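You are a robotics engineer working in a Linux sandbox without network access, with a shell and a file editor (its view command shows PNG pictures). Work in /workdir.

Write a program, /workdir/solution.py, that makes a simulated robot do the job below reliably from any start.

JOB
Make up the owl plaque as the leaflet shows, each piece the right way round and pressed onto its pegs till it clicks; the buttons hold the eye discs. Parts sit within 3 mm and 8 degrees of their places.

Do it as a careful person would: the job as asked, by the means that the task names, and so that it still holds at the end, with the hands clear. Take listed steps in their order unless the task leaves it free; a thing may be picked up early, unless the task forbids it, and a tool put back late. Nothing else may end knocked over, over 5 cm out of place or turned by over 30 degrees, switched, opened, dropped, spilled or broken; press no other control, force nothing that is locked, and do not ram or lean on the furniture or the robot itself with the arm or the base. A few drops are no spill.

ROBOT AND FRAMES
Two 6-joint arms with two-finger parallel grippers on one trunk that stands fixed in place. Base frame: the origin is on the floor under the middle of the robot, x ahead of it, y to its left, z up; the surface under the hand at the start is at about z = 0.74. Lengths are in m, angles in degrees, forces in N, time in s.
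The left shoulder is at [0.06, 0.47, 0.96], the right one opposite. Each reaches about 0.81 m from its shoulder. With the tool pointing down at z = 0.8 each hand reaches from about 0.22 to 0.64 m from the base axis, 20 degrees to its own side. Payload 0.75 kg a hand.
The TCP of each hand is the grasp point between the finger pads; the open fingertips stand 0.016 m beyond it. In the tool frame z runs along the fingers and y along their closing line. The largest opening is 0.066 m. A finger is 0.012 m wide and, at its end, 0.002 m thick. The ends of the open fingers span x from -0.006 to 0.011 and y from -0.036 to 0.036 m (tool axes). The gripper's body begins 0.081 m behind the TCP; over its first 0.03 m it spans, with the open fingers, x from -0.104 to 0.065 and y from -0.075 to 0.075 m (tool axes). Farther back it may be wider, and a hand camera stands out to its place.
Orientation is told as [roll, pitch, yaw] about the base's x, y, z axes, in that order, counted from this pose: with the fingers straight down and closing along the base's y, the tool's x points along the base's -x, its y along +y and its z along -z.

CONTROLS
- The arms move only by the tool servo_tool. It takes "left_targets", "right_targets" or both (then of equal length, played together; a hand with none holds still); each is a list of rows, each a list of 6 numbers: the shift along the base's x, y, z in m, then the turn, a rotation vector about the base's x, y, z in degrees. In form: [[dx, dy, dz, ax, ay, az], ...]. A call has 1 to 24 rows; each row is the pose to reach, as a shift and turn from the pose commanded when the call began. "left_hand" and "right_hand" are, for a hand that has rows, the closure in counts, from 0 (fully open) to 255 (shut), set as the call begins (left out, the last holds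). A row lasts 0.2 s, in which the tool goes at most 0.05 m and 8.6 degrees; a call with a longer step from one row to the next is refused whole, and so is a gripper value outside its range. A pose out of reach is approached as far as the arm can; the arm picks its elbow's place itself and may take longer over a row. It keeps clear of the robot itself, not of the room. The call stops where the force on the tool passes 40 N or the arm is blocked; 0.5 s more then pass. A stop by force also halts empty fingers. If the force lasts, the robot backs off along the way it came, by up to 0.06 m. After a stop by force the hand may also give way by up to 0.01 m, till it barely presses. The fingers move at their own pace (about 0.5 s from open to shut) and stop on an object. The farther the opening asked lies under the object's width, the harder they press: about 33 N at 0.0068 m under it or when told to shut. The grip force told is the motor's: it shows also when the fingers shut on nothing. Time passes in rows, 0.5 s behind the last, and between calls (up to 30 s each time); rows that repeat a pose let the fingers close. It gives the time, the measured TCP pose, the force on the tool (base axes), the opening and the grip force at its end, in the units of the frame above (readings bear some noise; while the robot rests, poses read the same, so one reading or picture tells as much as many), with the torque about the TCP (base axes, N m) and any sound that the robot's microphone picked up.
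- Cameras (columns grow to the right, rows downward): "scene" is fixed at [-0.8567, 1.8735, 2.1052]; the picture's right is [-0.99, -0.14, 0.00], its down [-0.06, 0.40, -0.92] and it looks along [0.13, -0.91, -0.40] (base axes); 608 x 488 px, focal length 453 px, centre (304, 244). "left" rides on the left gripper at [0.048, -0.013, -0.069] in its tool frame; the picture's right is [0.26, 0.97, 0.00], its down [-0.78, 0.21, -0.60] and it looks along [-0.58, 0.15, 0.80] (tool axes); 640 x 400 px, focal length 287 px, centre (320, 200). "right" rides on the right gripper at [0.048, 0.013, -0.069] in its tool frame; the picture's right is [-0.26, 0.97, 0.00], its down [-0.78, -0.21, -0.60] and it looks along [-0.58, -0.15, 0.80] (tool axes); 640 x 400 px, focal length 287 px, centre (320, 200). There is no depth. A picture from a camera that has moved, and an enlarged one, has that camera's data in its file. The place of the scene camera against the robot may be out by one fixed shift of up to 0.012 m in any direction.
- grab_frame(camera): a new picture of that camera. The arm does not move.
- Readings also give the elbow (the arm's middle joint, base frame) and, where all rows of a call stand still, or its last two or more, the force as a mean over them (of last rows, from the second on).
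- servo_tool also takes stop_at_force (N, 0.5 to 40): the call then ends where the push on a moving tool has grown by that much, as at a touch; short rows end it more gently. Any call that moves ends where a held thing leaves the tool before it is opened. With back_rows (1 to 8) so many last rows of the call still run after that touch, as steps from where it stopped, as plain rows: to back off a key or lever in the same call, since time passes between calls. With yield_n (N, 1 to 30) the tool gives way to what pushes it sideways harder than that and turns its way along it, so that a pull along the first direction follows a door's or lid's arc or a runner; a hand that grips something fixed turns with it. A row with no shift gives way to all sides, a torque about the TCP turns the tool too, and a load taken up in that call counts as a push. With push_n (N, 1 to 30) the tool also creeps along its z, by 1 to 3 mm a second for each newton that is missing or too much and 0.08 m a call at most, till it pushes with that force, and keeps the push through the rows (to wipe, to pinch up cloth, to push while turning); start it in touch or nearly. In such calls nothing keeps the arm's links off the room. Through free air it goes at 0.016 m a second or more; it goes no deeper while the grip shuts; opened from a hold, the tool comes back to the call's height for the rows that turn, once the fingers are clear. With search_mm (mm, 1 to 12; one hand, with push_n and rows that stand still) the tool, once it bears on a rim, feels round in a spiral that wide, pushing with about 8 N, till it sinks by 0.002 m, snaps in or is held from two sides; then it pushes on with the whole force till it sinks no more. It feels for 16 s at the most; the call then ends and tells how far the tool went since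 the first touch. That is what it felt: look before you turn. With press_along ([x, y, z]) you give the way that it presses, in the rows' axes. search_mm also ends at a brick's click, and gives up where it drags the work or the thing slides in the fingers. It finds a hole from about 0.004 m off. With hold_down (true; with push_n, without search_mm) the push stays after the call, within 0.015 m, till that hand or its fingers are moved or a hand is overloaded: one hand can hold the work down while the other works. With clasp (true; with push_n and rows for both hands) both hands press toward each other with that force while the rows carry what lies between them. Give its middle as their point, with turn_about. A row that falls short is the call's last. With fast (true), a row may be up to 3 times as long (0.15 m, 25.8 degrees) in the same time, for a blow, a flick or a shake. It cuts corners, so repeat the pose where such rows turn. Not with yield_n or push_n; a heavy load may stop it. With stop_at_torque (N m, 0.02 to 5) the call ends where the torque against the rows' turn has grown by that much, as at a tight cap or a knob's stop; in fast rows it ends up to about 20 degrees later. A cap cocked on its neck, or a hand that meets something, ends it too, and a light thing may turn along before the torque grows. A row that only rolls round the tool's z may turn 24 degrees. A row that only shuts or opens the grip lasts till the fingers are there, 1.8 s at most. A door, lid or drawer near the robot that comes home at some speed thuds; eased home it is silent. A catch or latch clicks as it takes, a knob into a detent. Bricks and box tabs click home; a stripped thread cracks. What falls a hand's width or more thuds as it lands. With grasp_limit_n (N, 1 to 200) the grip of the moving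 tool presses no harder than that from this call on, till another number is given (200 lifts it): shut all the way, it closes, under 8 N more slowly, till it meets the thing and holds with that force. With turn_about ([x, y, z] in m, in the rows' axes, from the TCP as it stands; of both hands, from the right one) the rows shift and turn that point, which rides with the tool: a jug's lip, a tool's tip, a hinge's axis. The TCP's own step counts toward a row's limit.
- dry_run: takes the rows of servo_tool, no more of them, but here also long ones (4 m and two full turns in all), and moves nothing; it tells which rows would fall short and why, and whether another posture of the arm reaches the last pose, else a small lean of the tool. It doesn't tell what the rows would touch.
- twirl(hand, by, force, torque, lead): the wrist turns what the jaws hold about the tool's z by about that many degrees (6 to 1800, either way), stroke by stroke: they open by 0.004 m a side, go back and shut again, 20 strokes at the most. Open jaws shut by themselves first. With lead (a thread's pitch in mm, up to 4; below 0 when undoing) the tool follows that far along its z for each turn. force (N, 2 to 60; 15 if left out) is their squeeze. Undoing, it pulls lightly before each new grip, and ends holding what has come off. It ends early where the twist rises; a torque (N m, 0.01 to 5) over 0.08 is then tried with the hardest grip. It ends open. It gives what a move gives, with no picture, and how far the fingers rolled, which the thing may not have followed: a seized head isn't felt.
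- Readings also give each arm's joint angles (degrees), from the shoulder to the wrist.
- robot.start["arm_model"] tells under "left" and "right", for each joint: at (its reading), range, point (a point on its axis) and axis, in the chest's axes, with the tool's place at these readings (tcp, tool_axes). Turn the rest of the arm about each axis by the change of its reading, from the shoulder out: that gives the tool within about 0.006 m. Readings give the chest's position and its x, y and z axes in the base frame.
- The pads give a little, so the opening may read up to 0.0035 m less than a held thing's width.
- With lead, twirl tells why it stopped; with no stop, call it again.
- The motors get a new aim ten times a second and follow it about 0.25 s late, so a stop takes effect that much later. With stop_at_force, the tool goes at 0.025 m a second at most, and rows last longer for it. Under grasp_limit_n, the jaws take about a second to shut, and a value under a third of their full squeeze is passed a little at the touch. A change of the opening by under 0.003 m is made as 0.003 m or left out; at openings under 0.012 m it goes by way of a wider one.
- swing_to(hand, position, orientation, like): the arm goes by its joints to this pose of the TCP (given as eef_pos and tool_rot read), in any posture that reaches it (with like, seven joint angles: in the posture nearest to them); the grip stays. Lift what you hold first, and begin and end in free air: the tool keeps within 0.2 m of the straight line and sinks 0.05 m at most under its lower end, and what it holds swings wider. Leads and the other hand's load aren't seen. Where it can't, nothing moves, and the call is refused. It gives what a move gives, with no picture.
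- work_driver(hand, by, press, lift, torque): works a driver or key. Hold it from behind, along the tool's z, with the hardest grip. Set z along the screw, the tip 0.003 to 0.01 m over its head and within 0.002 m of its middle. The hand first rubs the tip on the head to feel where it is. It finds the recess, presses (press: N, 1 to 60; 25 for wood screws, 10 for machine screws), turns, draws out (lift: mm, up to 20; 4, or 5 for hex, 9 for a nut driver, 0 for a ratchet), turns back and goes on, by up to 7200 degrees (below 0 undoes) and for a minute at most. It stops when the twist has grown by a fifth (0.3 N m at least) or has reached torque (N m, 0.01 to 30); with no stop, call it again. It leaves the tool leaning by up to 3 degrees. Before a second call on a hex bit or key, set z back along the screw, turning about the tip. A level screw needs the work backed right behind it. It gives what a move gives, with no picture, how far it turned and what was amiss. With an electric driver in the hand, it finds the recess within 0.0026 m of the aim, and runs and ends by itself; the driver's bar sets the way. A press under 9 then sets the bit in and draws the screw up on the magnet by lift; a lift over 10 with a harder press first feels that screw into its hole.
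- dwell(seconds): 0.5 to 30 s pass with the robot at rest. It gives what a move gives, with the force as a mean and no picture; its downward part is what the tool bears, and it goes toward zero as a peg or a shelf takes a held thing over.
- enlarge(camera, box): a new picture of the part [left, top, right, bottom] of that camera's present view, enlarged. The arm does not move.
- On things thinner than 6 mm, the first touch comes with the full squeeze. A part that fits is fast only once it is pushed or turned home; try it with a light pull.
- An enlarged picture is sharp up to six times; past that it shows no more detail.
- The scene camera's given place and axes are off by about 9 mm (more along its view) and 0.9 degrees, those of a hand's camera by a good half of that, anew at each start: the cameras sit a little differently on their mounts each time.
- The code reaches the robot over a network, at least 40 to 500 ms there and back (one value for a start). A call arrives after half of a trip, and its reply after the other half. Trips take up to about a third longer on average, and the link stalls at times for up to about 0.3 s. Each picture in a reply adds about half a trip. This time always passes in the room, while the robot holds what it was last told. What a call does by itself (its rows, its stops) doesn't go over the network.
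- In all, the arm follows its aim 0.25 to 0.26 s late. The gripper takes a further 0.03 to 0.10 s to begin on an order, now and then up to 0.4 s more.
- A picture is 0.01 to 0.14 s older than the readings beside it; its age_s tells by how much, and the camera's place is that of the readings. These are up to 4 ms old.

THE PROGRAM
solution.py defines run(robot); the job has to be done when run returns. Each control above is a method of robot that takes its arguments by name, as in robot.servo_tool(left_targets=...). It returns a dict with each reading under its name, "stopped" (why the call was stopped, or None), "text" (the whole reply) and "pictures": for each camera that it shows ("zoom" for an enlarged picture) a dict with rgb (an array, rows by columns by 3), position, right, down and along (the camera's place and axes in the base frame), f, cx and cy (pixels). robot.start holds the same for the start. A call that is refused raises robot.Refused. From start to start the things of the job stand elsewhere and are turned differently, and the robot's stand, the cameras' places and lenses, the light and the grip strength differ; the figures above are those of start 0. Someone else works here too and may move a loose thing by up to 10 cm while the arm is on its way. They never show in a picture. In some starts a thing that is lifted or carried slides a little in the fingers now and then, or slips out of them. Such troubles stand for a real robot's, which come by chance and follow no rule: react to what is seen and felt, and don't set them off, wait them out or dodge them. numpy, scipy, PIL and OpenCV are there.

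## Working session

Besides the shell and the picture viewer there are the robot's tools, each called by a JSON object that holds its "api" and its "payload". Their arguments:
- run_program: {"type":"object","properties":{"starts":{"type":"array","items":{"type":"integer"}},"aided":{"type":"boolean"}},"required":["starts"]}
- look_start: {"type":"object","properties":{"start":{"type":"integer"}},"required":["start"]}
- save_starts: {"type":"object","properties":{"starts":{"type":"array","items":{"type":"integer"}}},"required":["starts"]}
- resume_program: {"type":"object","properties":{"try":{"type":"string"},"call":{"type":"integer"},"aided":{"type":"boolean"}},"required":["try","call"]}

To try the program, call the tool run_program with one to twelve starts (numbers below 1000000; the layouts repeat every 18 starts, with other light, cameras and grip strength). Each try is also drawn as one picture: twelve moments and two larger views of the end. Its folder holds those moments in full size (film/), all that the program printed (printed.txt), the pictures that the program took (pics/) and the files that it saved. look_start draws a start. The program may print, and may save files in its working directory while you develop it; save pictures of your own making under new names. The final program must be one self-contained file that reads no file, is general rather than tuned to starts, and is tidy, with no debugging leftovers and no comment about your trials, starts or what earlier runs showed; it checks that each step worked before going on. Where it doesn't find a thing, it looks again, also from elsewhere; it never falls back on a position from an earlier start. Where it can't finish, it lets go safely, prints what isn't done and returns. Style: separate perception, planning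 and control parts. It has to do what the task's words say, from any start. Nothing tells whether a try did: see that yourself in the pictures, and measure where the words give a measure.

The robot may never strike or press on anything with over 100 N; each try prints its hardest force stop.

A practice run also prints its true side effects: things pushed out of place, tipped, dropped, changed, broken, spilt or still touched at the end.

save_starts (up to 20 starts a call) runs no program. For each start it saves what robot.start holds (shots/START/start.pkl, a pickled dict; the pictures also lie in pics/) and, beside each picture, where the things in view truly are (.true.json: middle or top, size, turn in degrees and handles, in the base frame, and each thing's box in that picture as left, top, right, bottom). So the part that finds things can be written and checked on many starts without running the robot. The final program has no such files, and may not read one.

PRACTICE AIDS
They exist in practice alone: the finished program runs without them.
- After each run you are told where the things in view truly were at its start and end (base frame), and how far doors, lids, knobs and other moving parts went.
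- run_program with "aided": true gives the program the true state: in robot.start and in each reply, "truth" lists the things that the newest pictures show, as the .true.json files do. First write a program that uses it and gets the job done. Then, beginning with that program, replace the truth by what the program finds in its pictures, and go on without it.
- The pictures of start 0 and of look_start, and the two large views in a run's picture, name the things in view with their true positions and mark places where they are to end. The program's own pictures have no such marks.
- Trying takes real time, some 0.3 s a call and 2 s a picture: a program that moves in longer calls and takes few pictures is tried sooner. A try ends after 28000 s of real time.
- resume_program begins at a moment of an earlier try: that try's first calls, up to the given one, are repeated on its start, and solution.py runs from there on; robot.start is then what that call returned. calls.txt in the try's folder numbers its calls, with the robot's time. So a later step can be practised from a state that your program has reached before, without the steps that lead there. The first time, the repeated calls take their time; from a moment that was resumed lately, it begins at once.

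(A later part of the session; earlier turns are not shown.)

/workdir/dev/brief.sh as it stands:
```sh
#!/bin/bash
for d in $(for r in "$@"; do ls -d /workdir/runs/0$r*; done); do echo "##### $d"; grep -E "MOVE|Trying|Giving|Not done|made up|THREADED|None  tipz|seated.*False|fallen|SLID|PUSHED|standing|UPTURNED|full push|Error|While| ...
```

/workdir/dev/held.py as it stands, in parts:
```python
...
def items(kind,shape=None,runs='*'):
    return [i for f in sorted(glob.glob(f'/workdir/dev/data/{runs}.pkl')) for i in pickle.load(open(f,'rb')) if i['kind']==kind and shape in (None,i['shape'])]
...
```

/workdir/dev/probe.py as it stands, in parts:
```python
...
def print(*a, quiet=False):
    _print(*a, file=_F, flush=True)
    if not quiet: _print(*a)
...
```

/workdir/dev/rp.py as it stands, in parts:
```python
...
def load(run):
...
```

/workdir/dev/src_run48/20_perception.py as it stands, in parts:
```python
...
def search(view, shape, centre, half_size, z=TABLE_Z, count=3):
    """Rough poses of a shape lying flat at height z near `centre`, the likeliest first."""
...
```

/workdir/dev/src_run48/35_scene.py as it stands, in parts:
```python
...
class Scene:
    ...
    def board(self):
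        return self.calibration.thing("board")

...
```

```bash
cd /workdir; for s in 121 122 124 129 130; do echo "#### $s"; n=$(grep -n "does not go onto" runs/048_start$s/log.txt | head -1 | cut -d: -f1); m=$(head -$n runs/048_start$s/log.txt | grep -n "=== MOVE" | tail -1 | cut -d: -f1); sed -n "$m,$((n+40))p" runs/048_start$s/log.txt | awk '/THREADED/{print; exit} /MOVE|sink|Trying/{print} /board True/{b=$0} /held/{h=$0} /sink/{print "      " b " | " h}' | cut -c1-190; done
```

```text
#### 121
[72] === MOVE belly right tilt -8 rock 0.0 cost 0.82  clock 150.6
[97] sink to 9.2 off [-1.52 -1.19 -9.22 -0.48  0.39 -0.12] F [-5.6 -6.1 10. ]
      [90] board True (0.3941 -0.1087 0.7400 yaw -159.1 tilt 0.0) seen 0.41 agr 0.98 tipz 29.0 | [90] held True [ 0.58  0.48  0.26 -0.12 -0.79  0.33] 
[106] sink to 9.1 off [-1.73 -1.59 -9.13 -0.46  0.39 -0.04] F [-0.2 -1.1  8.9]
      [100] board True (0.3946 -0.1079 0.7400 yaw -159.0 tilt 0.0) seen 0.40 agr 0.99 tipz 25.0 | [100] held True [ 0.79  0.48  0.6  -0.24 -2.34  0.37] 
[118] sink to 8.8 off [-0.92 -0.34 -8.85 -0.14  0.13 -0.06] F [-2.4 -3.  12.3]
      [111] board True (0.3947 -0.1078 0.7400 yaw -159.1 tilt 0.0) seen 0.40 agr 0.97 tipz 30.4 | [111] held True [ 0.96  0.5   1.   -0.03 -3.66  0.43] 
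[127] sink to 9.2 off [-1.9  -0.39 -9.2  -0.2   0.4   0.09] F [ 1.3  0.7 10.6]
      [121] board True (0.3958 -0.1070 0.7400 yaw -159.1 tilt 0.0) seen 0.39 agr 0.97 tipz 25.7 | [121] held True [ 1.09  0.52  1.24  0.04 -4.6   0.47] 
[138] sink to 9.1 off [-1.36 -1.25 -9.09 -0.35  0.39  0.18] F [-2.  -2.8 12.9]
      [132] board True (0.3958 -0.1068 0.7400 yaw -159.1 tilt 0.0) seen 0.40 agr 0.97 tipz 30.0 | [132] held True [ 1.21  0.54  1.5   0.09 -5.67  0.54] 
[147] sink to 9.2 off [-1.38 -1.75 -9.21 -0.49  0.4   0.19] F [ 1.1  0.8 10.4]
      [141] board True (0.3963 -0.1063 0.7400 yaw -159.1 tilt 0.0) seen 0.39 agr 0.97 tipz 26.2 | [141] held True [ 1.34  0.53  1.71 -0.17 -6.76  0.59] 
[158] sink to 9.4 off [-2.12 -1.36 -9.39 -0.5   0.57 -0.02] F [ 0.5 -0.4 11.8]
      [152] board True (0.3961 -0.1063 0.7400 yaw -159.1 tilt 0.0) seen 0.39 agr 0.95 tipz 27.7 | [152] held True [ 1.46  0.53  2.09 -0.01 -7.94  0.57] 
Trying again: the belly does not go onto its pegs.
[167] sink to 2.5 off [-0.68 -1.28 -2.52 -0.35  0.4  -0.23] F [-2.1 -1.4  2.3]
      [163] board True (0.3968 -0.1060 0.7400 yaw -159.1 tilt 0.0) seen 0.35 agr 0.98 tipz 53.2 | [163] held True [ 1.6   0.59  2.4   0.16 -8.67  0.64] 
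[169] === MOVE belly right tilt 0 rock 0.0 cost 0.02  clock 254.6
[192] sink to 9.4 off [-3.1  -0.5  -9.37 -0.38  0.44 -0.09] F [-4.3 -4.  11.6]
      [183] board True (0.3969 -0.1063 0.7400 yaw -159.1 tilt 0.0) seen 0.20 agr 0.99 tipz 24.4 | [183] held True [-0.03 -0.14  0.11 -0.03  0.15  0.24] 
[203] sink to 9.4 off [-2.9  -1.73 -9.41 -0.59  0.54  0.16] F [-1.1 -1.2 12. ]
      [195] board True (0.3980 -0.1050 0.7400 yaw -158.8 tilt 0.0) seen 0.20 agr 0.97 tipz 24.6 | [195] held True [ 0.   -0.17  0.16 -0.03  0.34  0.5 ] 
[215] sink to 3.3 off [-0.81 -0.17 -3.26 -0.08  0.2  -0.08] F [0.5 0.2 7. ]
      [208] board True (0.3990 -0.1040 0.7400 yaw -158.9 tilt 0.0) seen 0.20 agr 0.99 tipz 28.0 | [208] held True [ 0.08 -0.15  0.26  0.16 -0.01  0.5 ] 
[215] THREADED belly bias [-0.89  0.15  1.22  0.    0.22  0.08]
#### 122
[219] === MOVE wing right tilt 8 rock 0.0 cost 0.61  clock 325.9
[241] sink to 8.3 off [-1.68 -0.84 -8.31 -0.35  0.28  0.21] F [-5.2 -7.8  9.9]
      [234] board True (0.4100 0.0500 0.7400 yaw 3.5 tilt 0.0) seen 0.05 agr 0.99 tipz 23.5 | [234] held True [-0.12  0.01  0.11 -0.19  0.38  0.77] 
[252] sink to 8.3 off [-1.68 -0.6  -8.33 -0.29  0.25 -0.21] F [-2.8 -3.  10.4]
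      [244] board True (0.4107 0.0516 0.7400 yaw 3.0 tilt 0.0) seen 0.05 agr 0.99 tipz 23.4 | [244] held True [-0.19  0.04  0.24 -0.18  0.89  0.71] 
[265] sink to 8.1 off [-1.62 -1.82 -8.1  -0.47  0.45 -0.14] F [-4.4 -6.3 12.4]
      [257] board True (0.4114 0.0528 0.7400 yaw 3.5 tilt 0.0) seen 0.05 agr 0.99 tipz 27.8 | [257] held True [-0.26  0.05  0.38 -0.12  1.26  0.67] 
[275] sink to 8.6 off [-0.63 -2.22 -8.56 -0.37  0.13 -0.13] F [-1.1 -1.7  8. ]
      [268] board True (0.4121 0.0538 0.7400 yaw 3.6 tilt 0.0) seen 0.05 agr 0.99 tipz 23.2 | [268] held True [-0.33  0.07  0.53  0.06  1.69  0.63] 
[287] sink to 8.7 off [-0.17 -1.4  -8.71 -0.27  0.21  0.01] F [1.  0.9 9.6]
      [280] board True (0.4121 0.0539 0.7400 yaw 3.8 tilt 0.0) seen 0.06 agr 0.99 tipz 28.4 | [280] held True [-0.34  0.1   0.62  0.15  1.77  0.58] 
[297] sink to 8.6 off [-1.34 -1.96 -8.58 -0.55  0.39  0.11] F [ -6.  -10.5   8.2]
      [290] board True (0.4122 0.0542 0.7400 yaw 3.6 tilt 0.0) seen 0.05 agr 0.99 tipz 25.6 | [290] held True [-0.33  0.08  0.6   0.11  1.71  0.56] 
[311] sink to 8.6 off [-1.36 -2.22 -8.56 -0.62  0.35 -0.08] F [-1.  -1.8  8.5]
      [302] board True (0.4133 0.0550 0.7400 yaw 3.9 tilt 0.0) seen 0.08 agr 0.99 tipz 31.9 | [302] held True [-0.35  0.12  0.63  0.07  1.78  0.47] 
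Trying again: the wing does not go onto its pegs.
[320] sink to 0.7 off [ 0.09 -0.02 -0.71  0.06  0.   -0.09] F [-3.  -5.7  2.2]
      [316] board True (0.4143 0.0567 0.7400 yaw 4.7 tilt 0.0) seen 0.14 agr 1.00 tipz 52.3 | [316] held True [-0.38  0.23  0.31  0.13  1.44  0.36] 
[322] === MOVE wing right tilt 16 rock 0.0 cost 0.97  clock 423.1
[346] sink to 3.4 off [-1.13 -0.3  -3.4  -0.03  0.26  0.01] F [-1.5 -2.   3.9]
      [336] board True (0.4146 0.0569 0.7400 yaw 4.7 tilt 0.0) seen 0.06 agr 0.99 tipz 25.5 | [336] held True [ 2.07  0.18  0.14  0.23 -0.04  0.12] 
[346] THREADED wing bias [ 1.23  0.21  1.39  0.01 -0.26 -0.01]
#### 124
[221] === MOVE beak left tilt 16 rock 0.0 cost 1.82  clock 367.6
[246] sink to 9.3 off [-3.15  1.74 -9.26  0.61  0.44 -0.14] F [-3.6  7.9  6.9]
      [238] board True (0.3895 -0.0654 0.7400 yaw -177.3 tilt 0.0) seen 0.32 agr 0.98 tipz 25.7 | [238] held True [-0.05  0.14  0.06  0.1   0.14 -0.4 ] 
[259] sink to 7.9 off [-3.36  1.01 -7.88  0.28  0.33  0.04] F [-7.3 12.6  8.9]
      [249] board True (0.3897 -0.0659 0.7400 yaw -177.2 tilt 0.0) seen 0.34 agr 0.92 tipz 23.2 | [249] held True [-0.03  0.17  0.06  0.08  0.12 -0.26] 
[272] sink to 7.9 off [-3.18  1.81 -7.9   0.8   0.6   0.07] F [ 2.8 -7.7 11.8]
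      [264] board True (0.3903 -0.0668 0.7400 yaw -177.3 tilt 0.0) seen 0.33 agr 0.99 tipz 27.3 | [264] held True [ 1.13 -0.06  0.08  0.07  0.09 -0.51] 
[285] sink to 7.8 off [-3.27  0.2  -7.84  0.5   0.08 -0.16] F [-3.   7.5  5.9]
      [275] board True (0.3911 -0.0674 0.7400 yaw -177.4 tilt 0.0) seen 0.34 agr 0.93 tipz 23.4 | [275] held True [ 1.18 -0.1   0.1   0.14  0.12 -0.17] 
[300] sink to 8.7 off [-3.55  3.68 -8.7   0.89  0.61  0.09] F [-5.   9.1 15.9]
      [290] board True (0.3914 -0.0683 0.7400 yaw -177.3 tilt 0.0) seen 0.33 agr 0.99 tipz 34.5 | [290] held True [ 0.94 -0.15  0.08  0.08  0.09 -0.13] 
[312] sink to 9.6 off [-1.5   1.98 -9.58  0.44  0.15 -0.03] F [-2.6  4.   7.6]
      [303] board True (0.3911 -0.0674 0.7400 yaw -177.5 tilt 0.0) seen 0.33 agr 0.94 tipz 19.3 | [303] held True [0.04 0.16 2.47 3.64 7.54 0.55] slid
[326] sink to 9.4 off [-1.05  0.25 -9.42 -0.04  0.13 -0.14] F [-2.7  5.5  9.1]
      [317] board True (0.3914 -0.0681 0.7400 yaw -177.5 tilt 0.0) seen 0.33 agr 0.99 tipz 28.1 | [317] held True [-0.01  0.15  2.5   3.75  7.81  0.57] 
Trying again: the beak does not go onto its pegs.
[335] sink to 1.5 off [-0.87  1.19 -1.52  0.27  0.17  0.08] F [-0.6  1.3  6.4]
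      [331] board True (0.3916 -0.0668 0.7400 yaw -177.8 tilt 0.0) seen 0.27 agr 0.98 tipz 45.0 | [331] held True [0.07 0.21 2.53 3.5  7.59 0.27] 
[337] === MOVE beak right tilt -8 rock 0.0 cost 0.97  clock 501.6
#### 129
[466] === MOVE eye button right tilt 24 rock 0.0 cost 2.16  clock 559.7
[493] sink to 9.0 off [-2.02 -0.45 -9.01 -0.34  0.23  0.06] F [-4.9 -8.2  8.7]
      [484] board True (0.3737 0.0043 0.7400 yaw -2.5 tilt 0.0) seen 0.21 agr 0.99 tipz 42.4 | [484] held True [-0.01 -0.26 -0.02  0.18  0.04  0.  ] 
[505] sink to 8.7 off [-1.8  -0.84 -8.74 -0.34  0.23  0.08] F [-0.4 -2.   5.5]
      [496] board True (0.3737 0.0044 0.7400 yaw -2.5 tilt 0.0) seen 0.21 agr 0.99 tipz 38.0 | [496] held True [-0.01 -0.27 -0.01  0.18  0.02  0.  ] 
[517] sink to 8.7 off [-1.88 -1.81 -8.68 -0.55  0.43 -0.18] F [-4.1 -5.2  8.1]
      [510] board True (0.3738 0.0043 0.7400 yaw -2.5 tilt 0.0) seen 0.21 agr 0.98 tipz 44.9 | [510] held True [-0.01 -0.27 -0.02  0.18  0.02  0.  ] 
[529] sink to 8.8 off [-0.96 -1.43 -8.84 -0.31  0.47 -0.29] F [-5.5 -7.9  5.5]
      [520] board True (0.3741 0.0046 0.7400 yaw -2.5 tilt 0.0) seen 0.20 agr 0.97 tipz 35.2 | [520] held True [-0.01 -0.27 -0.    0.15 -0.01  0.  ] 
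[543] sink to 9.1 off [-2.11 -0.33 -9.07 -0.1   0.26 -0.21] F [-6.4 -9.2  6.6]
      [534] board True (0.3740 0.0046 0.7400 yaw -2.5 tilt 0.0) seen 0.21 agr 0.99 tipz 44.2 | [534] held True [-0.01 -0.27 -0.02  0.18  0.02  0.  ] 
[555] sink to 8.8 off [-2.1  -1.2  -8.79 -0.19  0.47 -0.21] F [-3.2 -4.1  8.5]
      [546] board True (0.3741 0.0048 0.7400 yaw -2.6 tilt 0.0) seen 0.20 agr 0.98 tipz 38.5 | [546] held True [-0.01 -0.27 -0.01  0.17  0.    0.  ] 
[567] sink to 8.9 off [-2.34 -1.51 -8.89 -0.46  0.54  0.06] F [-0.7 -0.5  8.6]
      [560] board True (0.3740 0.0048 0.7400 yaw -2.6 tilt 0.0) seen 0.21 agr 0.99 tipz 41.4 | [560] held True [-0.02 -0.27 -0.01  0.15 -0.03  0.  ] 
Trying again: the eye button does not go onto its pegs.
[576] sink to 1.2 off [-1.11 -0.63 -1.18 -0.3   0.08  0.11] F [-0.7 -0.9  2.6]
      [572] board True (0.3735 0.0038 0.7400 yaw -2.4 tilt 0.0) seen 0.34 agr 0.97 tipz 56.8 | [572] held True [ 0.   -0.27  0.02  0.12  0.03  0.  ] 
[578] === MOVE eye button right tilt 16 rock 0.0 cost 1.59  clock 660.5
[604] sink to 8.1 off [-1.52 -2.94 -8.07 -0.69  0.62 -0.05] F [0.  0.5 7.1]
      [594] board True (0.3741 0.0046 0.7400 yaw -2.5 tilt 0.0) seen 0.20 agr 0.97 tipz 35.1 | [594] held True [ 1.28 -0.37  0.16  0.13 -0.19  0.  ] 
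[616] sink to 8.2 off [-1.43 -3.11 -8.21 -0.76  0.6  -0.02] F [1.  3.7 8.1]
      [607] board True (0.3746 0.0050 0.7400 yaw -2.5 tilt 0.0) seen 0.20 agr 0.95 tipz 32.8 | [607] held True [ 1.28 -0.39  0.18  0.05 -0.26  0.  ] 
[631] sink to 7.9 off [-2.17 -2.06 -7.95 -0.61  0.61  0.23] F [ 2.1  3.9 10.1]
      [621] board True (0.3745 0.0050 0.7400 yaw -2.4 tilt 0.0) seen 0.21 agr 0.98 tipz 41.5 | [621] held True [ 1.27 -0.38  0.18  0.09 -0.28  0.  ] 
[644] sink to 7.9 off [-1.79 -3.16 -7.88 -0.93  0.68 -0.23] F [1.  1.9 8.1]
      [634] board True (0.3750 0.0055 0.7400 yaw -2.4 tilt 0.0) seen 0.20 agr 0.96 tipz 36.8 | [634] held True [ 1.2  -0.34  0.14  0.18 -0.13  0.  ] 
[659] sink to 2.7 off [-0.09 -0.53 -2.68  0.13 -0.05 -0.1 ] F [ 4.8  8.9 -2.2]
      [649] board True (0.3749 0.0056 0.7400 yaw -2.4 tilt 0.0) seen 0.20 agr 0.97 tipz 36.1 | [649] held True [ 1.23 -0.35  0.17  0.16 -0.26 -0.  ] 
[659] THREADED eye button bias [-0.85  0.5   0.67 -0.13  0.05  0.1 ]
#### 130
[361] === MOVE eye button right tilt 16 rock 0.0 cost 1.13  clock None
[383] sink to 10.0 off [-1.67 -1.98 -9.98 -0.33  0.46  0.08] F [-4.4 -4.7  9.4]
      [377] board True (0.3930 0.0518 0.7400 yaw -9.6 tilt 0.0) seen 0.26 agr 0.94 tipz 38.0 | [377] held True [ 0.14 -0.33  0.16  0.11  0.04 -0.  ] 
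[393] sink to 8.6 off [-1.23 -1.83 -8.6  -0.47  0.38  0.1 ] F [-0.4 -2.   1.6]
      [386] board True (0.3925 0.0519 0.7400 yaw -9.4 tilt 0.0) seen 0.26 agr 0.94 tipz 33.9 | [386] held True [ 0.19 -0.35  0.18  0.08 -0.06  0.  ] 
[404] sink to 9.4 off [-1.93 -1.98 -9.43 -0.3   0.35 -0.11] F [-3.4 -2.4  8.2]
      [398] board True (0.3929 0.0520 0.7400 yaw -9.5 tilt 0.0) seen 0.26 agr 0.93 tipz 39.1 | [398] held True [ 0.17 -0.36  0.16  0.08  0.01  0.  ] 
[416] sink to 8.6 off [-1.77 -1.41 -8.64 -0.31  0.34  0.11] F [ -8.3 -11.1   6.1]
      [407] board True (0.3934 0.0522 0.7400 yaw -9.5 tilt 0.0) seen 0.26 agr 0.92 tipz 34.9 | [407] held True [ 0.19 -0.35  0.18  0.07 -0.06  0.  ] 
[427] sink to 8.9 off [-1.62 -2.31 -8.91 -0.52  0.43  0.01] F [-8.9 -9.6  9.6]
      [421] board True (0.3938 0.0518 0.7400 yaw -9.5 tilt 0.0) seen 0.26 agr 0.95 tipz 42.5 | [421] held True [ 0.28 -0.37  0.28  0.01 -0.42  0.  ] 
[437] sink to 8.3 off [-2.25 -2.03 -8.26 -0.58  0.45 -0.24] F [-7.7 -9.7  9.7]
      [430] board True (0.3941 0.0517 0.7400 yaw -9.5 tilt 0.0) seen 0.25 agr 0.94 tipz 32.9 | [430] held True [ 0.13 -0.33  0.13  0.14  0.13 -0.  ] 
[448] sink to 9.0 off [-1.73 -1.47 -9.01 -0.37  0.49  0.11] F [0.6 0.2 7.5]
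      [442] board True (0.3936 0.0517 0.7400 yaw -9.3 tilt 0.0) seen 0.27 agr 0.95 tipz 41.6 | [442] held True [ 0.19 -0.36  0.21  0.05 -0.12  0.  ] 
Trying again: the eye button does not go onto its pegs.
[457] sink to 0.9 off [-0.33  0.63 -0.87  0.04 -0.21  0.08] F [-5.4 -7.7  3. ]
      [453] board True (0.3930 0.0517 0.7400 yaw -9.3 tilt 0.0) seen 0.18 agr 0.86 tipz 50.2 | [453] held True [ 0.01 -0.46 -0.05 -0.09  0.48  0.  ] 
[459] === MOVE eye button right tilt -16 rock 0.0 cost 1.42  clock 562.1
[482] sink to 2.7 off [-0.45 -0.53 -2.73 -0.17  0.14 -0.06] F [-0.8 -2.1  4.3]
      [474] board True (0.3933 0.0519 0.7400 yaw -9.3 tilt 0.0) seen 0.18 agr 0.89 tipz 34.9 | [474] held True [ 1.41 -0.44  0.25 -0.21 -0.85  0.  ] 
[482] THREADED eye button bias [ 0.39  0.66  0.74  0.19 -0.11  0.06]
```

```bash
cd /workdir; cat dev/pecks.py | head -60; cat dev/src/30_model.py
```

```text
import glob,re,sys,collections
C=collections.defaultdict(list)
for r in sys.argv[1:]:
  for f in sorted(glob.glob(f'/workdir/runs/0{r}_*/log.txt')):
    k=0; name=None
    for l in open(f):
        m=re.search(r'=== MOVE (.*?) (left|right) tilt (\S+)',l)
        if m: name=m.group(1); k=0; turn='TURN' in l or 'RELAY' in l
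        m=re.search(r'sink to (\S+)',l)
        if m and name and not turn and float(m.group(1))>=6: k+=1
        if 'THREADED' in l: C[name].append(k); name=None
        if 'does not go onto' in l and 'start3/' not in f: C[name].append(99); name=None
for n,v in C.items(): print(n,sorted(collections.Counter(v).items()))
print(sorted(collections.Counter(sum(C.values(),[])).items()))
# ======================================================================================
# Kinematics and calibration
# ======================================================================================

def camera_pose(picture):
    axes = np.array([picture["right"], picture["down"], picture["along"]]).T
    return frame(picture["position"], Rotation.from_matrix(axes).as_rotvec())


def tool_pose(reply, side):
    turn = Rotation.from_euler("xyz", reply[side + "_tool_rot"], degrees=True).as_rotvec()
    return frame(reply[side + "_eef_pos"], turn) @ TOOL_DOWN


class Kinematics:
    """An arm's six turning joints as the robot's own model gives them; works on stacks of poses too."""
    JOINTS = [0, 1, 3, 4, 5, 6]
    SHOULDER, ELBOW, PITCH, ROLL = 1, 2, 4, 5

    def __init__(self, start, side):
        model = start["arm_model"][side]
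        chest = frame(start["chest position"], Rotation.from_matrix(np.array(start["chest axes"]).T).as_rotvec())
        self.home, self.limits = (np.array(model[key])[self.JOINTS] * DEG for key in ("at", "range"))
        self.points = apply(chest, np.array(model["point"])[self.JOINTS])
        axes = np.array(model["axis"])[self.JOINTS] @ chest[:3, :3].T
        self.axes = axes / np.linalg.norm(axes, axis=1, keepdims=True)
        self.twists = np.zeros((6, 4, 4))
        self.twists[:, :3, :3] = np.cross(np.eye(3), self.axes[:, None])
        self.twists[:, :3, 3] = np.cross(self.points, self.axes)
        self.tool = chest @ frame(model["tcp"], Rotation.from_matrix(np.array(model["tool_axes"]).T).as_rotvec())
        self.mount = inverse(self.tool) @ camera_pose(start["pictures"][side])

    def _links(self, joints):
        angles = (joints - self.home)[..., None, None]
        turns = np.eye(4) + np.sin(angles) * self.twists + (1 - np.cos(angles)) * (self.twists @ self.twists)
        return list(itertools.accumulate(np.moveaxis(turns, -3, 0), np.matmul))

    def pose(self, joints):
        return self._links(joints)[-1] @ self.tool

    def jacobian(self, joints):
        links = np.stack(self._links(joints), axis=-3)
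        tip = (links[..., -1:, :, :] @ self.tool)[..., :3, 3]
        axes, points = ((links[..., :3, :3] @ vectors[:, :, None])[..., 0] for vectors in (self.axes, self.points))
        return np.swapaxes(np.concatenate([np.cross(axes, tip - points - links[..., :3, 3]), axes], axis=-1), -1, -2)

    def guess(self, goal):
        """Rough joint angles, elbow up, for a pose with the fingers pointing down."""
        reach = goal[..., :3, 3] - 0.2 * goal[..., :3, 2] - self.points[self.SHOULDER]
        bearing, sense = np.arctan2(reach[..., 1], reach[..., 0]), np.sign(self.axes[0, 2])
        elbow = 2 * np.arccos(np.minimum(np.linalg.norm(reach, axis=-1) / 0.606, 0.98))
        return np.stack([sense * bearing, 1.3 - elbow / 2, elbow, 0 * elbow, 1.8 - elbow / 2,
                         wrap(sense * (bearing - yaw_of(goal @ TOOL_DOWN)))], axis=-1)

    def solve(self, goal, joints):
        """Joint angles near the given ones that reach the pose; not numbers where none do."""
        scale = np.array([1, 1, 1, 0.2, 0.2, 0.2])
        for _ in range(10):
            error = gap_to(self.pose(joints), goal) * scale
            reached = np.linalg.norm(error, axis=-1, keepdims=True) < 1e-5
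            if reached.all():
                break
            slopes = self.jacobian(joints) * scale[:, None]
            across = np.swapaxes(slopes, -1, -2)
            step = np.linalg.solve(across @ slopes + 1e-6 * np.eye(6), across @ error[..., None])[..., 0]
            joints = joints + step * 0.4 / np.maximum(np.abs(step).max(axis=-1, keepdims=True), 0.4)
        return np.where(reached, joints, np.nan)

    def read(self, reply, side):
        """The joint angles of a reply, sharpened by its more finely given tool position."""
        joints = np.array(reply[side + "_joint angles"])[self.JOINTS] * DEG
        weights = np.array([14, 14, 14, 1, 1, 1])
        slopes = np.vstack([self.jacobian(joints) * weights[:, None], np.eye(6)])
        error = np.r_[gap_to(self.pose(joints), tool_pose(reply, side)) * weights, np.zeros(6)]
        return joints + np.linalg.lstsq(slopes, error, rcond=None)[0]


class Calibration:
    """A Kalman filter over both arms' errors and the poses of the board and of the piece to be picked.

    An arm has an offset at each joint, a small further error that holds only near the posture of its
    last picture, and a shift and turn of its camera on the mount.
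    """
    SLOTS = {"left": np.arange(18), "right": np.arange(18, 36),
             "board": np.arange(36, 39), "piece": np.arange(39, 42)}
    OFFSETS, LOCAL, MOUNT = slice(0, 6), slice(6, 12), slice(12, 18)
    ARM_DOUBT = np.r_[np.array([1.5, 2, 2, 3, 3, 3]) * DEG, np.full(6, 0.08 * DEG),
                      np.array([3.5, 3.5, 7]) * MM, np.full(3, 0.5 * DEG)]
    THING_DOUBT = np.array([0.05, 0.05, 0.3])

    def __init__(self, arms):
        self.arms = arms
        self.state = np.zeros(42)
        self.covariance = np.diag(np.r_[np.tile(self.ARM_DOUBT, 2), np.tile(self.THING_DOUBT, 2)] ** 2)
        self.last_posture = {side: arm.home for side, arm in arms.items()}
        self.origins = {"board": flat(0, 0, 0), "piece": flat(0, 0, 0)}

    def _nearness(self, side, joints):
        return np.exp(-np.linalg.norm(joints - self.last_posture[side], axis=-1, keepdims=True) / (25 * DEG))

    def joint_errors(self, side, joints, state=None):
        errors = (self.state if state is None else state)[self.SLOTS[side]]
        return errors[self.OFFSETS] + self._nearness(side, joints) * errors[self.LOCAL]

    def tool(self, side, joints, state=None):
        return self.arms[side].pose(joints + self.joint_errors(side, joints, state))

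    def mount(self, side, state=None):
        return nudge(self.arms[side].mount, (self.state if state is None else state)[self.SLOTS[side]][self.MOUNT])

    def camera(self, side, joints, state=None):
        return self.tool(side, joints, state) @ self.mount(side, state)

    def thing(self, name, state=None):
        return self.origins[name] @ flat(*(self.state if state is None else state)[self.SLOTS[name]], 0)

    def arrive(self, side, joints):
        """Note the posture of a new picture: the local errors fade with the way gone since the last."""
        local, nearness = self.SLOTS[side][self.LOCAL], self._nearness(side, joints)
        self.state[local] *= nearness
        self.covariance[local] *= nearness
        self.covariance[:, local] *= nearness
        self.covariance[local, local] += (1 - nearness ** 2) * self.ARM_DOUBT[self.LOCAL] ** 2
        self.last_posture[side] = joints

    def restart(self, name, pose):
        """Forget what was known of a thing; from now on it is sought in the plane of this pose."""
        slot = self.SLOTS[name]
        self.origins[name], self.state[slot] = pose, 0
        self.covariance[slot] = self.covariance[:, slot] = 0
        self.covariance[slot, slot] = self.THING_DOUBT ** 2

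    def loosen(self, name):
        """The thing has been touched and may have shifted a little."""
        slot = self.SLOTS[name]
        self.covariance[slot, slot] += np.array([2 * MM, 2 * MM, 1.5 * DEG]) ** 2

    def _doubt(self, view, pose_from, indices):
        """By how much a thing may seem displaced in a picture, in its own axes."""
        pose = pose_from(self.state)
        slopes = self._slopes(lambda state: step_between(
            pose, view.camera @ inverse(self.camera(view.side, view.joints, state)) @ pose_from(state)),
            self.state, indices)[1]
        return np.sqrt(np.diag(slopes @ self.covariance @ slopes.T))

    def lean(self, view, pose):
        """How far the height and the two tilts of a thing lying at this pose may seem to be out."""
        doubt = self._doubt(view, lambda state: pose, self.SLOTS[view.side])
        return 1.5 * doubt[2:5] + [0.3 * MM, 0.05 * DEG, 0.05 * DEG]

    def see_thing(self, view, name, found, is_round=False):
        """Take in the edges of the board or the piece; one that has been moved is started afresh."""
        indices = np.r_[self.SLOTS[view.side], self.SLOTS[name][:2 if is_round else 3]]
        doubt = self._doubt(view, lambda state: self.thing(name, state), indices)[[0, 1, 5]]
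        jump = step_between(self.thing(name), found.pose)[[0, 1, 5]]
        if np.any(np.abs(jump) > np.minimum(3 * doubt + [MM, MM, DEG], [0.05, 0.05, 0.2])):
            self.restart(name, self.thing(name) @ flat(*jump, 0))
        self._update(lambda state: misses(view, found.edges, self.thing(name, state),
                                          self.camera(view.side, view.joints, state)), found.edges.weights, indices)

    def see_fingers(self, view, found):
        self._update(lambda state: misses(view, found.edges, view.tool, view.tool @ self.mount(view.side, state)),
                     found.edges.weights, self.SLOTS[view.side][self.MOUNT])

    @staticmethod
    def _slopes(function, state, indices):
        value = function(state)
        slopes = np.zeros((len(value), len(state)))
        for index in indices:
            slopes[:, index] = (function(state + 1e-6 * np.eye(len(state))[index]) - value) / 1e-6
        return value, slopes

    def _update(self, errors, weights, indices):
        known, state = np.linalg.inv(self.covariance), self.state
        for _ in range(3):
            value, slopes = self._slopes(errors, state, indices)
            total = known + slopes.T @ (weights[:, None] * slopes)
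            state = state - np.linalg.solve(total, slopes.T @ (weights * value) + known @ (state - self.state))
        covariance = np.linalg.inv(total)
        # A large correction rests on a rough linearisation, so a little of it stays in doubt.
        self.covariance = (covariance + covariance.T) / 2 + np.diag((0.03 * (state - self.state)) ** 2)
        self.state = state
```

```bash
cd /workdir; python dev/pecks.py 43 45 48; cat > dev/bias.py <<'E'
import glob,re,sys,collections,pickle,numpy as np
rows=[]
for r in sys.argv[1:]:
  for f in sorted(glob.glob(f'/workdir/runs/0{r}_*/log.txt')):
    log=pickle.load(open(f[:-7]+'log.pkl','rb'))[0]
    k=0; name=None
    for l in open(f):
        m=re.search(r'=== MOVE (.*?) (left|right) tilt (\S+) rock (\S+)',l)
        if m: name,side,tilt,rock=m.groups(); k=0
        m=re.search(r'board True \((\S+) (\S+) \S+ yaw (\S+) .*seen (\S+)',l)
        if m: board=[float(a) for a in m.groups()]
        m=re.search(r'sink to (\S+)',l)
        if m and float(m.group(1))>=6: k+=1
        m=re.search(r'\[(\d+)\] THREADED.*bias \[(.*)\]',l)
        fail='does not go onto' in l
        if m or fail:
            n=int(m.group(1)) if m else n0-1
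            rep=next(e[2] for e in log[n-1::-1] if side+'_eef_pos' in e[2])
            b=np.array([float(a) for a in m.group(2).split()]) if m else np.full(6,np.nan)
            p=rep[side+'_eef_pos']; yaw=rep[side+'_tool_rot'][2]
            rows.append((name,side,float(tilt),float(rock),k,board[2],board[3],yaw,p[0],p[1],b))
        m=re.match(r'\[(\d+)\]',l)
        if m: n0=int(m.group(1))
pickle.dump(rows,open('/tmp/bias.pkl','wb'))
def rot(v,a): a=np.radians(a); return np.array([v[0]*np.cos(a)-v[1]*np.sin(a),v[0]*np.sin(a)+v[1]*np.cos(a)])
G=collections.defaultdict(list)
for name,side,tilt,rock,k,by,seen,yaw,x,y,b in rows:
    if np.isnan(b[0]): continue
    w=rot(b[:2],by); s=1 if side=='left' else -1
    rad=rot(w,-np.degrees(np.arctan2(y-s*.47,x-.06)))*[1,s]; t=rot(w,-yaw)*[1,s]
    for key in (name,side,'tilt%+03d'%tilt,'k%d'%min(k,3),'all'): G[key].append(np.r_[rad,t,k>0,b[2]])
np.set_printoptions(precision=2,suppress=True)
for k,v in sorted(G.items()): v=np.array(v); print(f'{k:12s} n={len(v):3d} radial/tang {v[:,:2].mean(0)} +- {v[:,:2].std(0)}  tool {v[:,2:4].mean(0)} +- {v[:,2:4].std(0)} miss {v[:,4].mean():.2f} z {v[:,5].mean():.2f}')
E
python dev/bias.py 43 45 48
```

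```text
perch [(0, 23), (1, 2), (2, 7), (4, 1), (5, 1)]
belly [(0, 19), (1, 9), (2, 3), (4, 1), (5, 1), (99, 2)]
beak [(0, 23), (1, 5), (2, 3), (5, 1), (6, 1), (99, 1)]
wing [(0, 45), (1, 10), (2, 6), (3, 3), (4, 1), (5, 1), (99, 5)]
eye disc [(0, 42), (1, 9), (2, 11), (3, 3), (4, 1)]
eye button [(0, 40), (1, 13), (2, 3), (3, 1), (4, 5), (5, 3), (6, 1), (99, 3)]
[(0, 192), (1, 48), (2, 33), (3, 7), (4, 9), (5, 7), (6, 2), (99, 11)]
all          n=298 radial/tang [0.93 0.14] +- [0.81 0.49]  tool [0.11 0.03] +- [1.05 0.82] miss 0.36 z 1.02
beak         n= 33 radial/tang [1.27 0.15] +- [0.63 0.38]  tool [-0.06 -0.01] +- [1.29 0.72] miss 0.30 z 2.03
belly        n= 33 radial/tang [0.89 0.07] +- [0.83 0.45]  tool [-0.01 -0.09] +- [0.96 0.87] miss 0.42 z 1.36
eye button   n= 66 radial/tang [0.94 0.19] +- [0.65 0.55]  tool [0.22 0.17] +- [1.04 0.68] miss 0.39 z 0.81
eye disc     n= 66 radial/tang [0.76 0.16] +- [0.87 0.5 ]  tool [-0.02 -0.11] +- [1.06 0.69] miss 0.36 z 0.64
k0           n=192 radial/tang [1.05 0.2 ] +- [0.78 0.47]  tool [0.11 0.02] +- [1.11 0.84] miss 0.00 z 1.01
k1           n= 48 radial/tang [0.69 0.11] +- [0.86 0.41]  tool [ 0.24 -0.04] +- [0.93 0.68] miss 1.00 z 1.13
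k2           n= 33 radial/tang [ 0.71 -0.09] +- [0.84 0.45]  tool [-0.03  0.08] +- [1.01 0.63] miss 1.00 z 0.89
k3           n= 25 radial/tang [0.77 0.05] +- [0.69 0.72]  tool [-0.02  0.18] +- [0.72 1.02] miss 1.00 z 1.03
left         n=106 radial/tang [0.97 0.18] +- [0.83 0.44]  tool [-0.18  0.19] +- [1.04 0.84] miss 0.29 z 1.17
perch        n= 34 radial/tang [1.04 0.13] +- [0.78 0.57]  tool [0.28 0.17] +- [1.01 0.96] miss 0.32 z 1.27
right        n=192 radial/tang [0.91 0.12] +- [0.79 0.52]  tool [ 0.27 -0.06] +- [1.02 0.79] miss 0.39 z 0.94
tilt+00      n=145 radial/tang [0.87 0.14] +- [0.83 0.43]  tool [0.56 0.01] +- [0.81 0.82] miss 0.38 z 1.02
tilt+08      n= 55 radial/tang [0.98 0.15] +- [0.91 0.52]  tool [-0.56  0.17] +- [1.   0.86] miss 0.27 z 0.99
tilt+16      n= 31 radial/tang [1.03 0.07] +- [0.6  0.55]  tool [-0.71  0.13] +- [0.67 0.86] miss 0.35 z 0.92
tilt+24      n= 26 radial/tang [1.01 0.16] +- [0.61 0.64]  tool [-0.84 -0.33] +- [0.68 0.74] miss 0.38 z 1.08
tilt-08      n= 32 radial/tang [0.96 0.16] +- [0.83 0.54]  tool [0.51 0.17] +- [1.09 0.68] miss 0.41 z 1.02
tilt-16      n=  7 radial/tang [0.92 0.18] +- [0.87 0.13]  tool [ 0.82 -0.28] +- [0.79 0.52] miss 0.29 z 1.31
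tilt-24      n=  2 radial/tang [1.21 0.19] +- [0.38 0.46]  tool [1.32 0.12] +- [0.29 0.07] miss 0.00 z 1.69
wing         n= 66 radial/tang [0.9  0.11] +- [0.9  0.44]  tool [0.17 0.05] +- [0.94 0.96] miss 0.32 z 0.79
```

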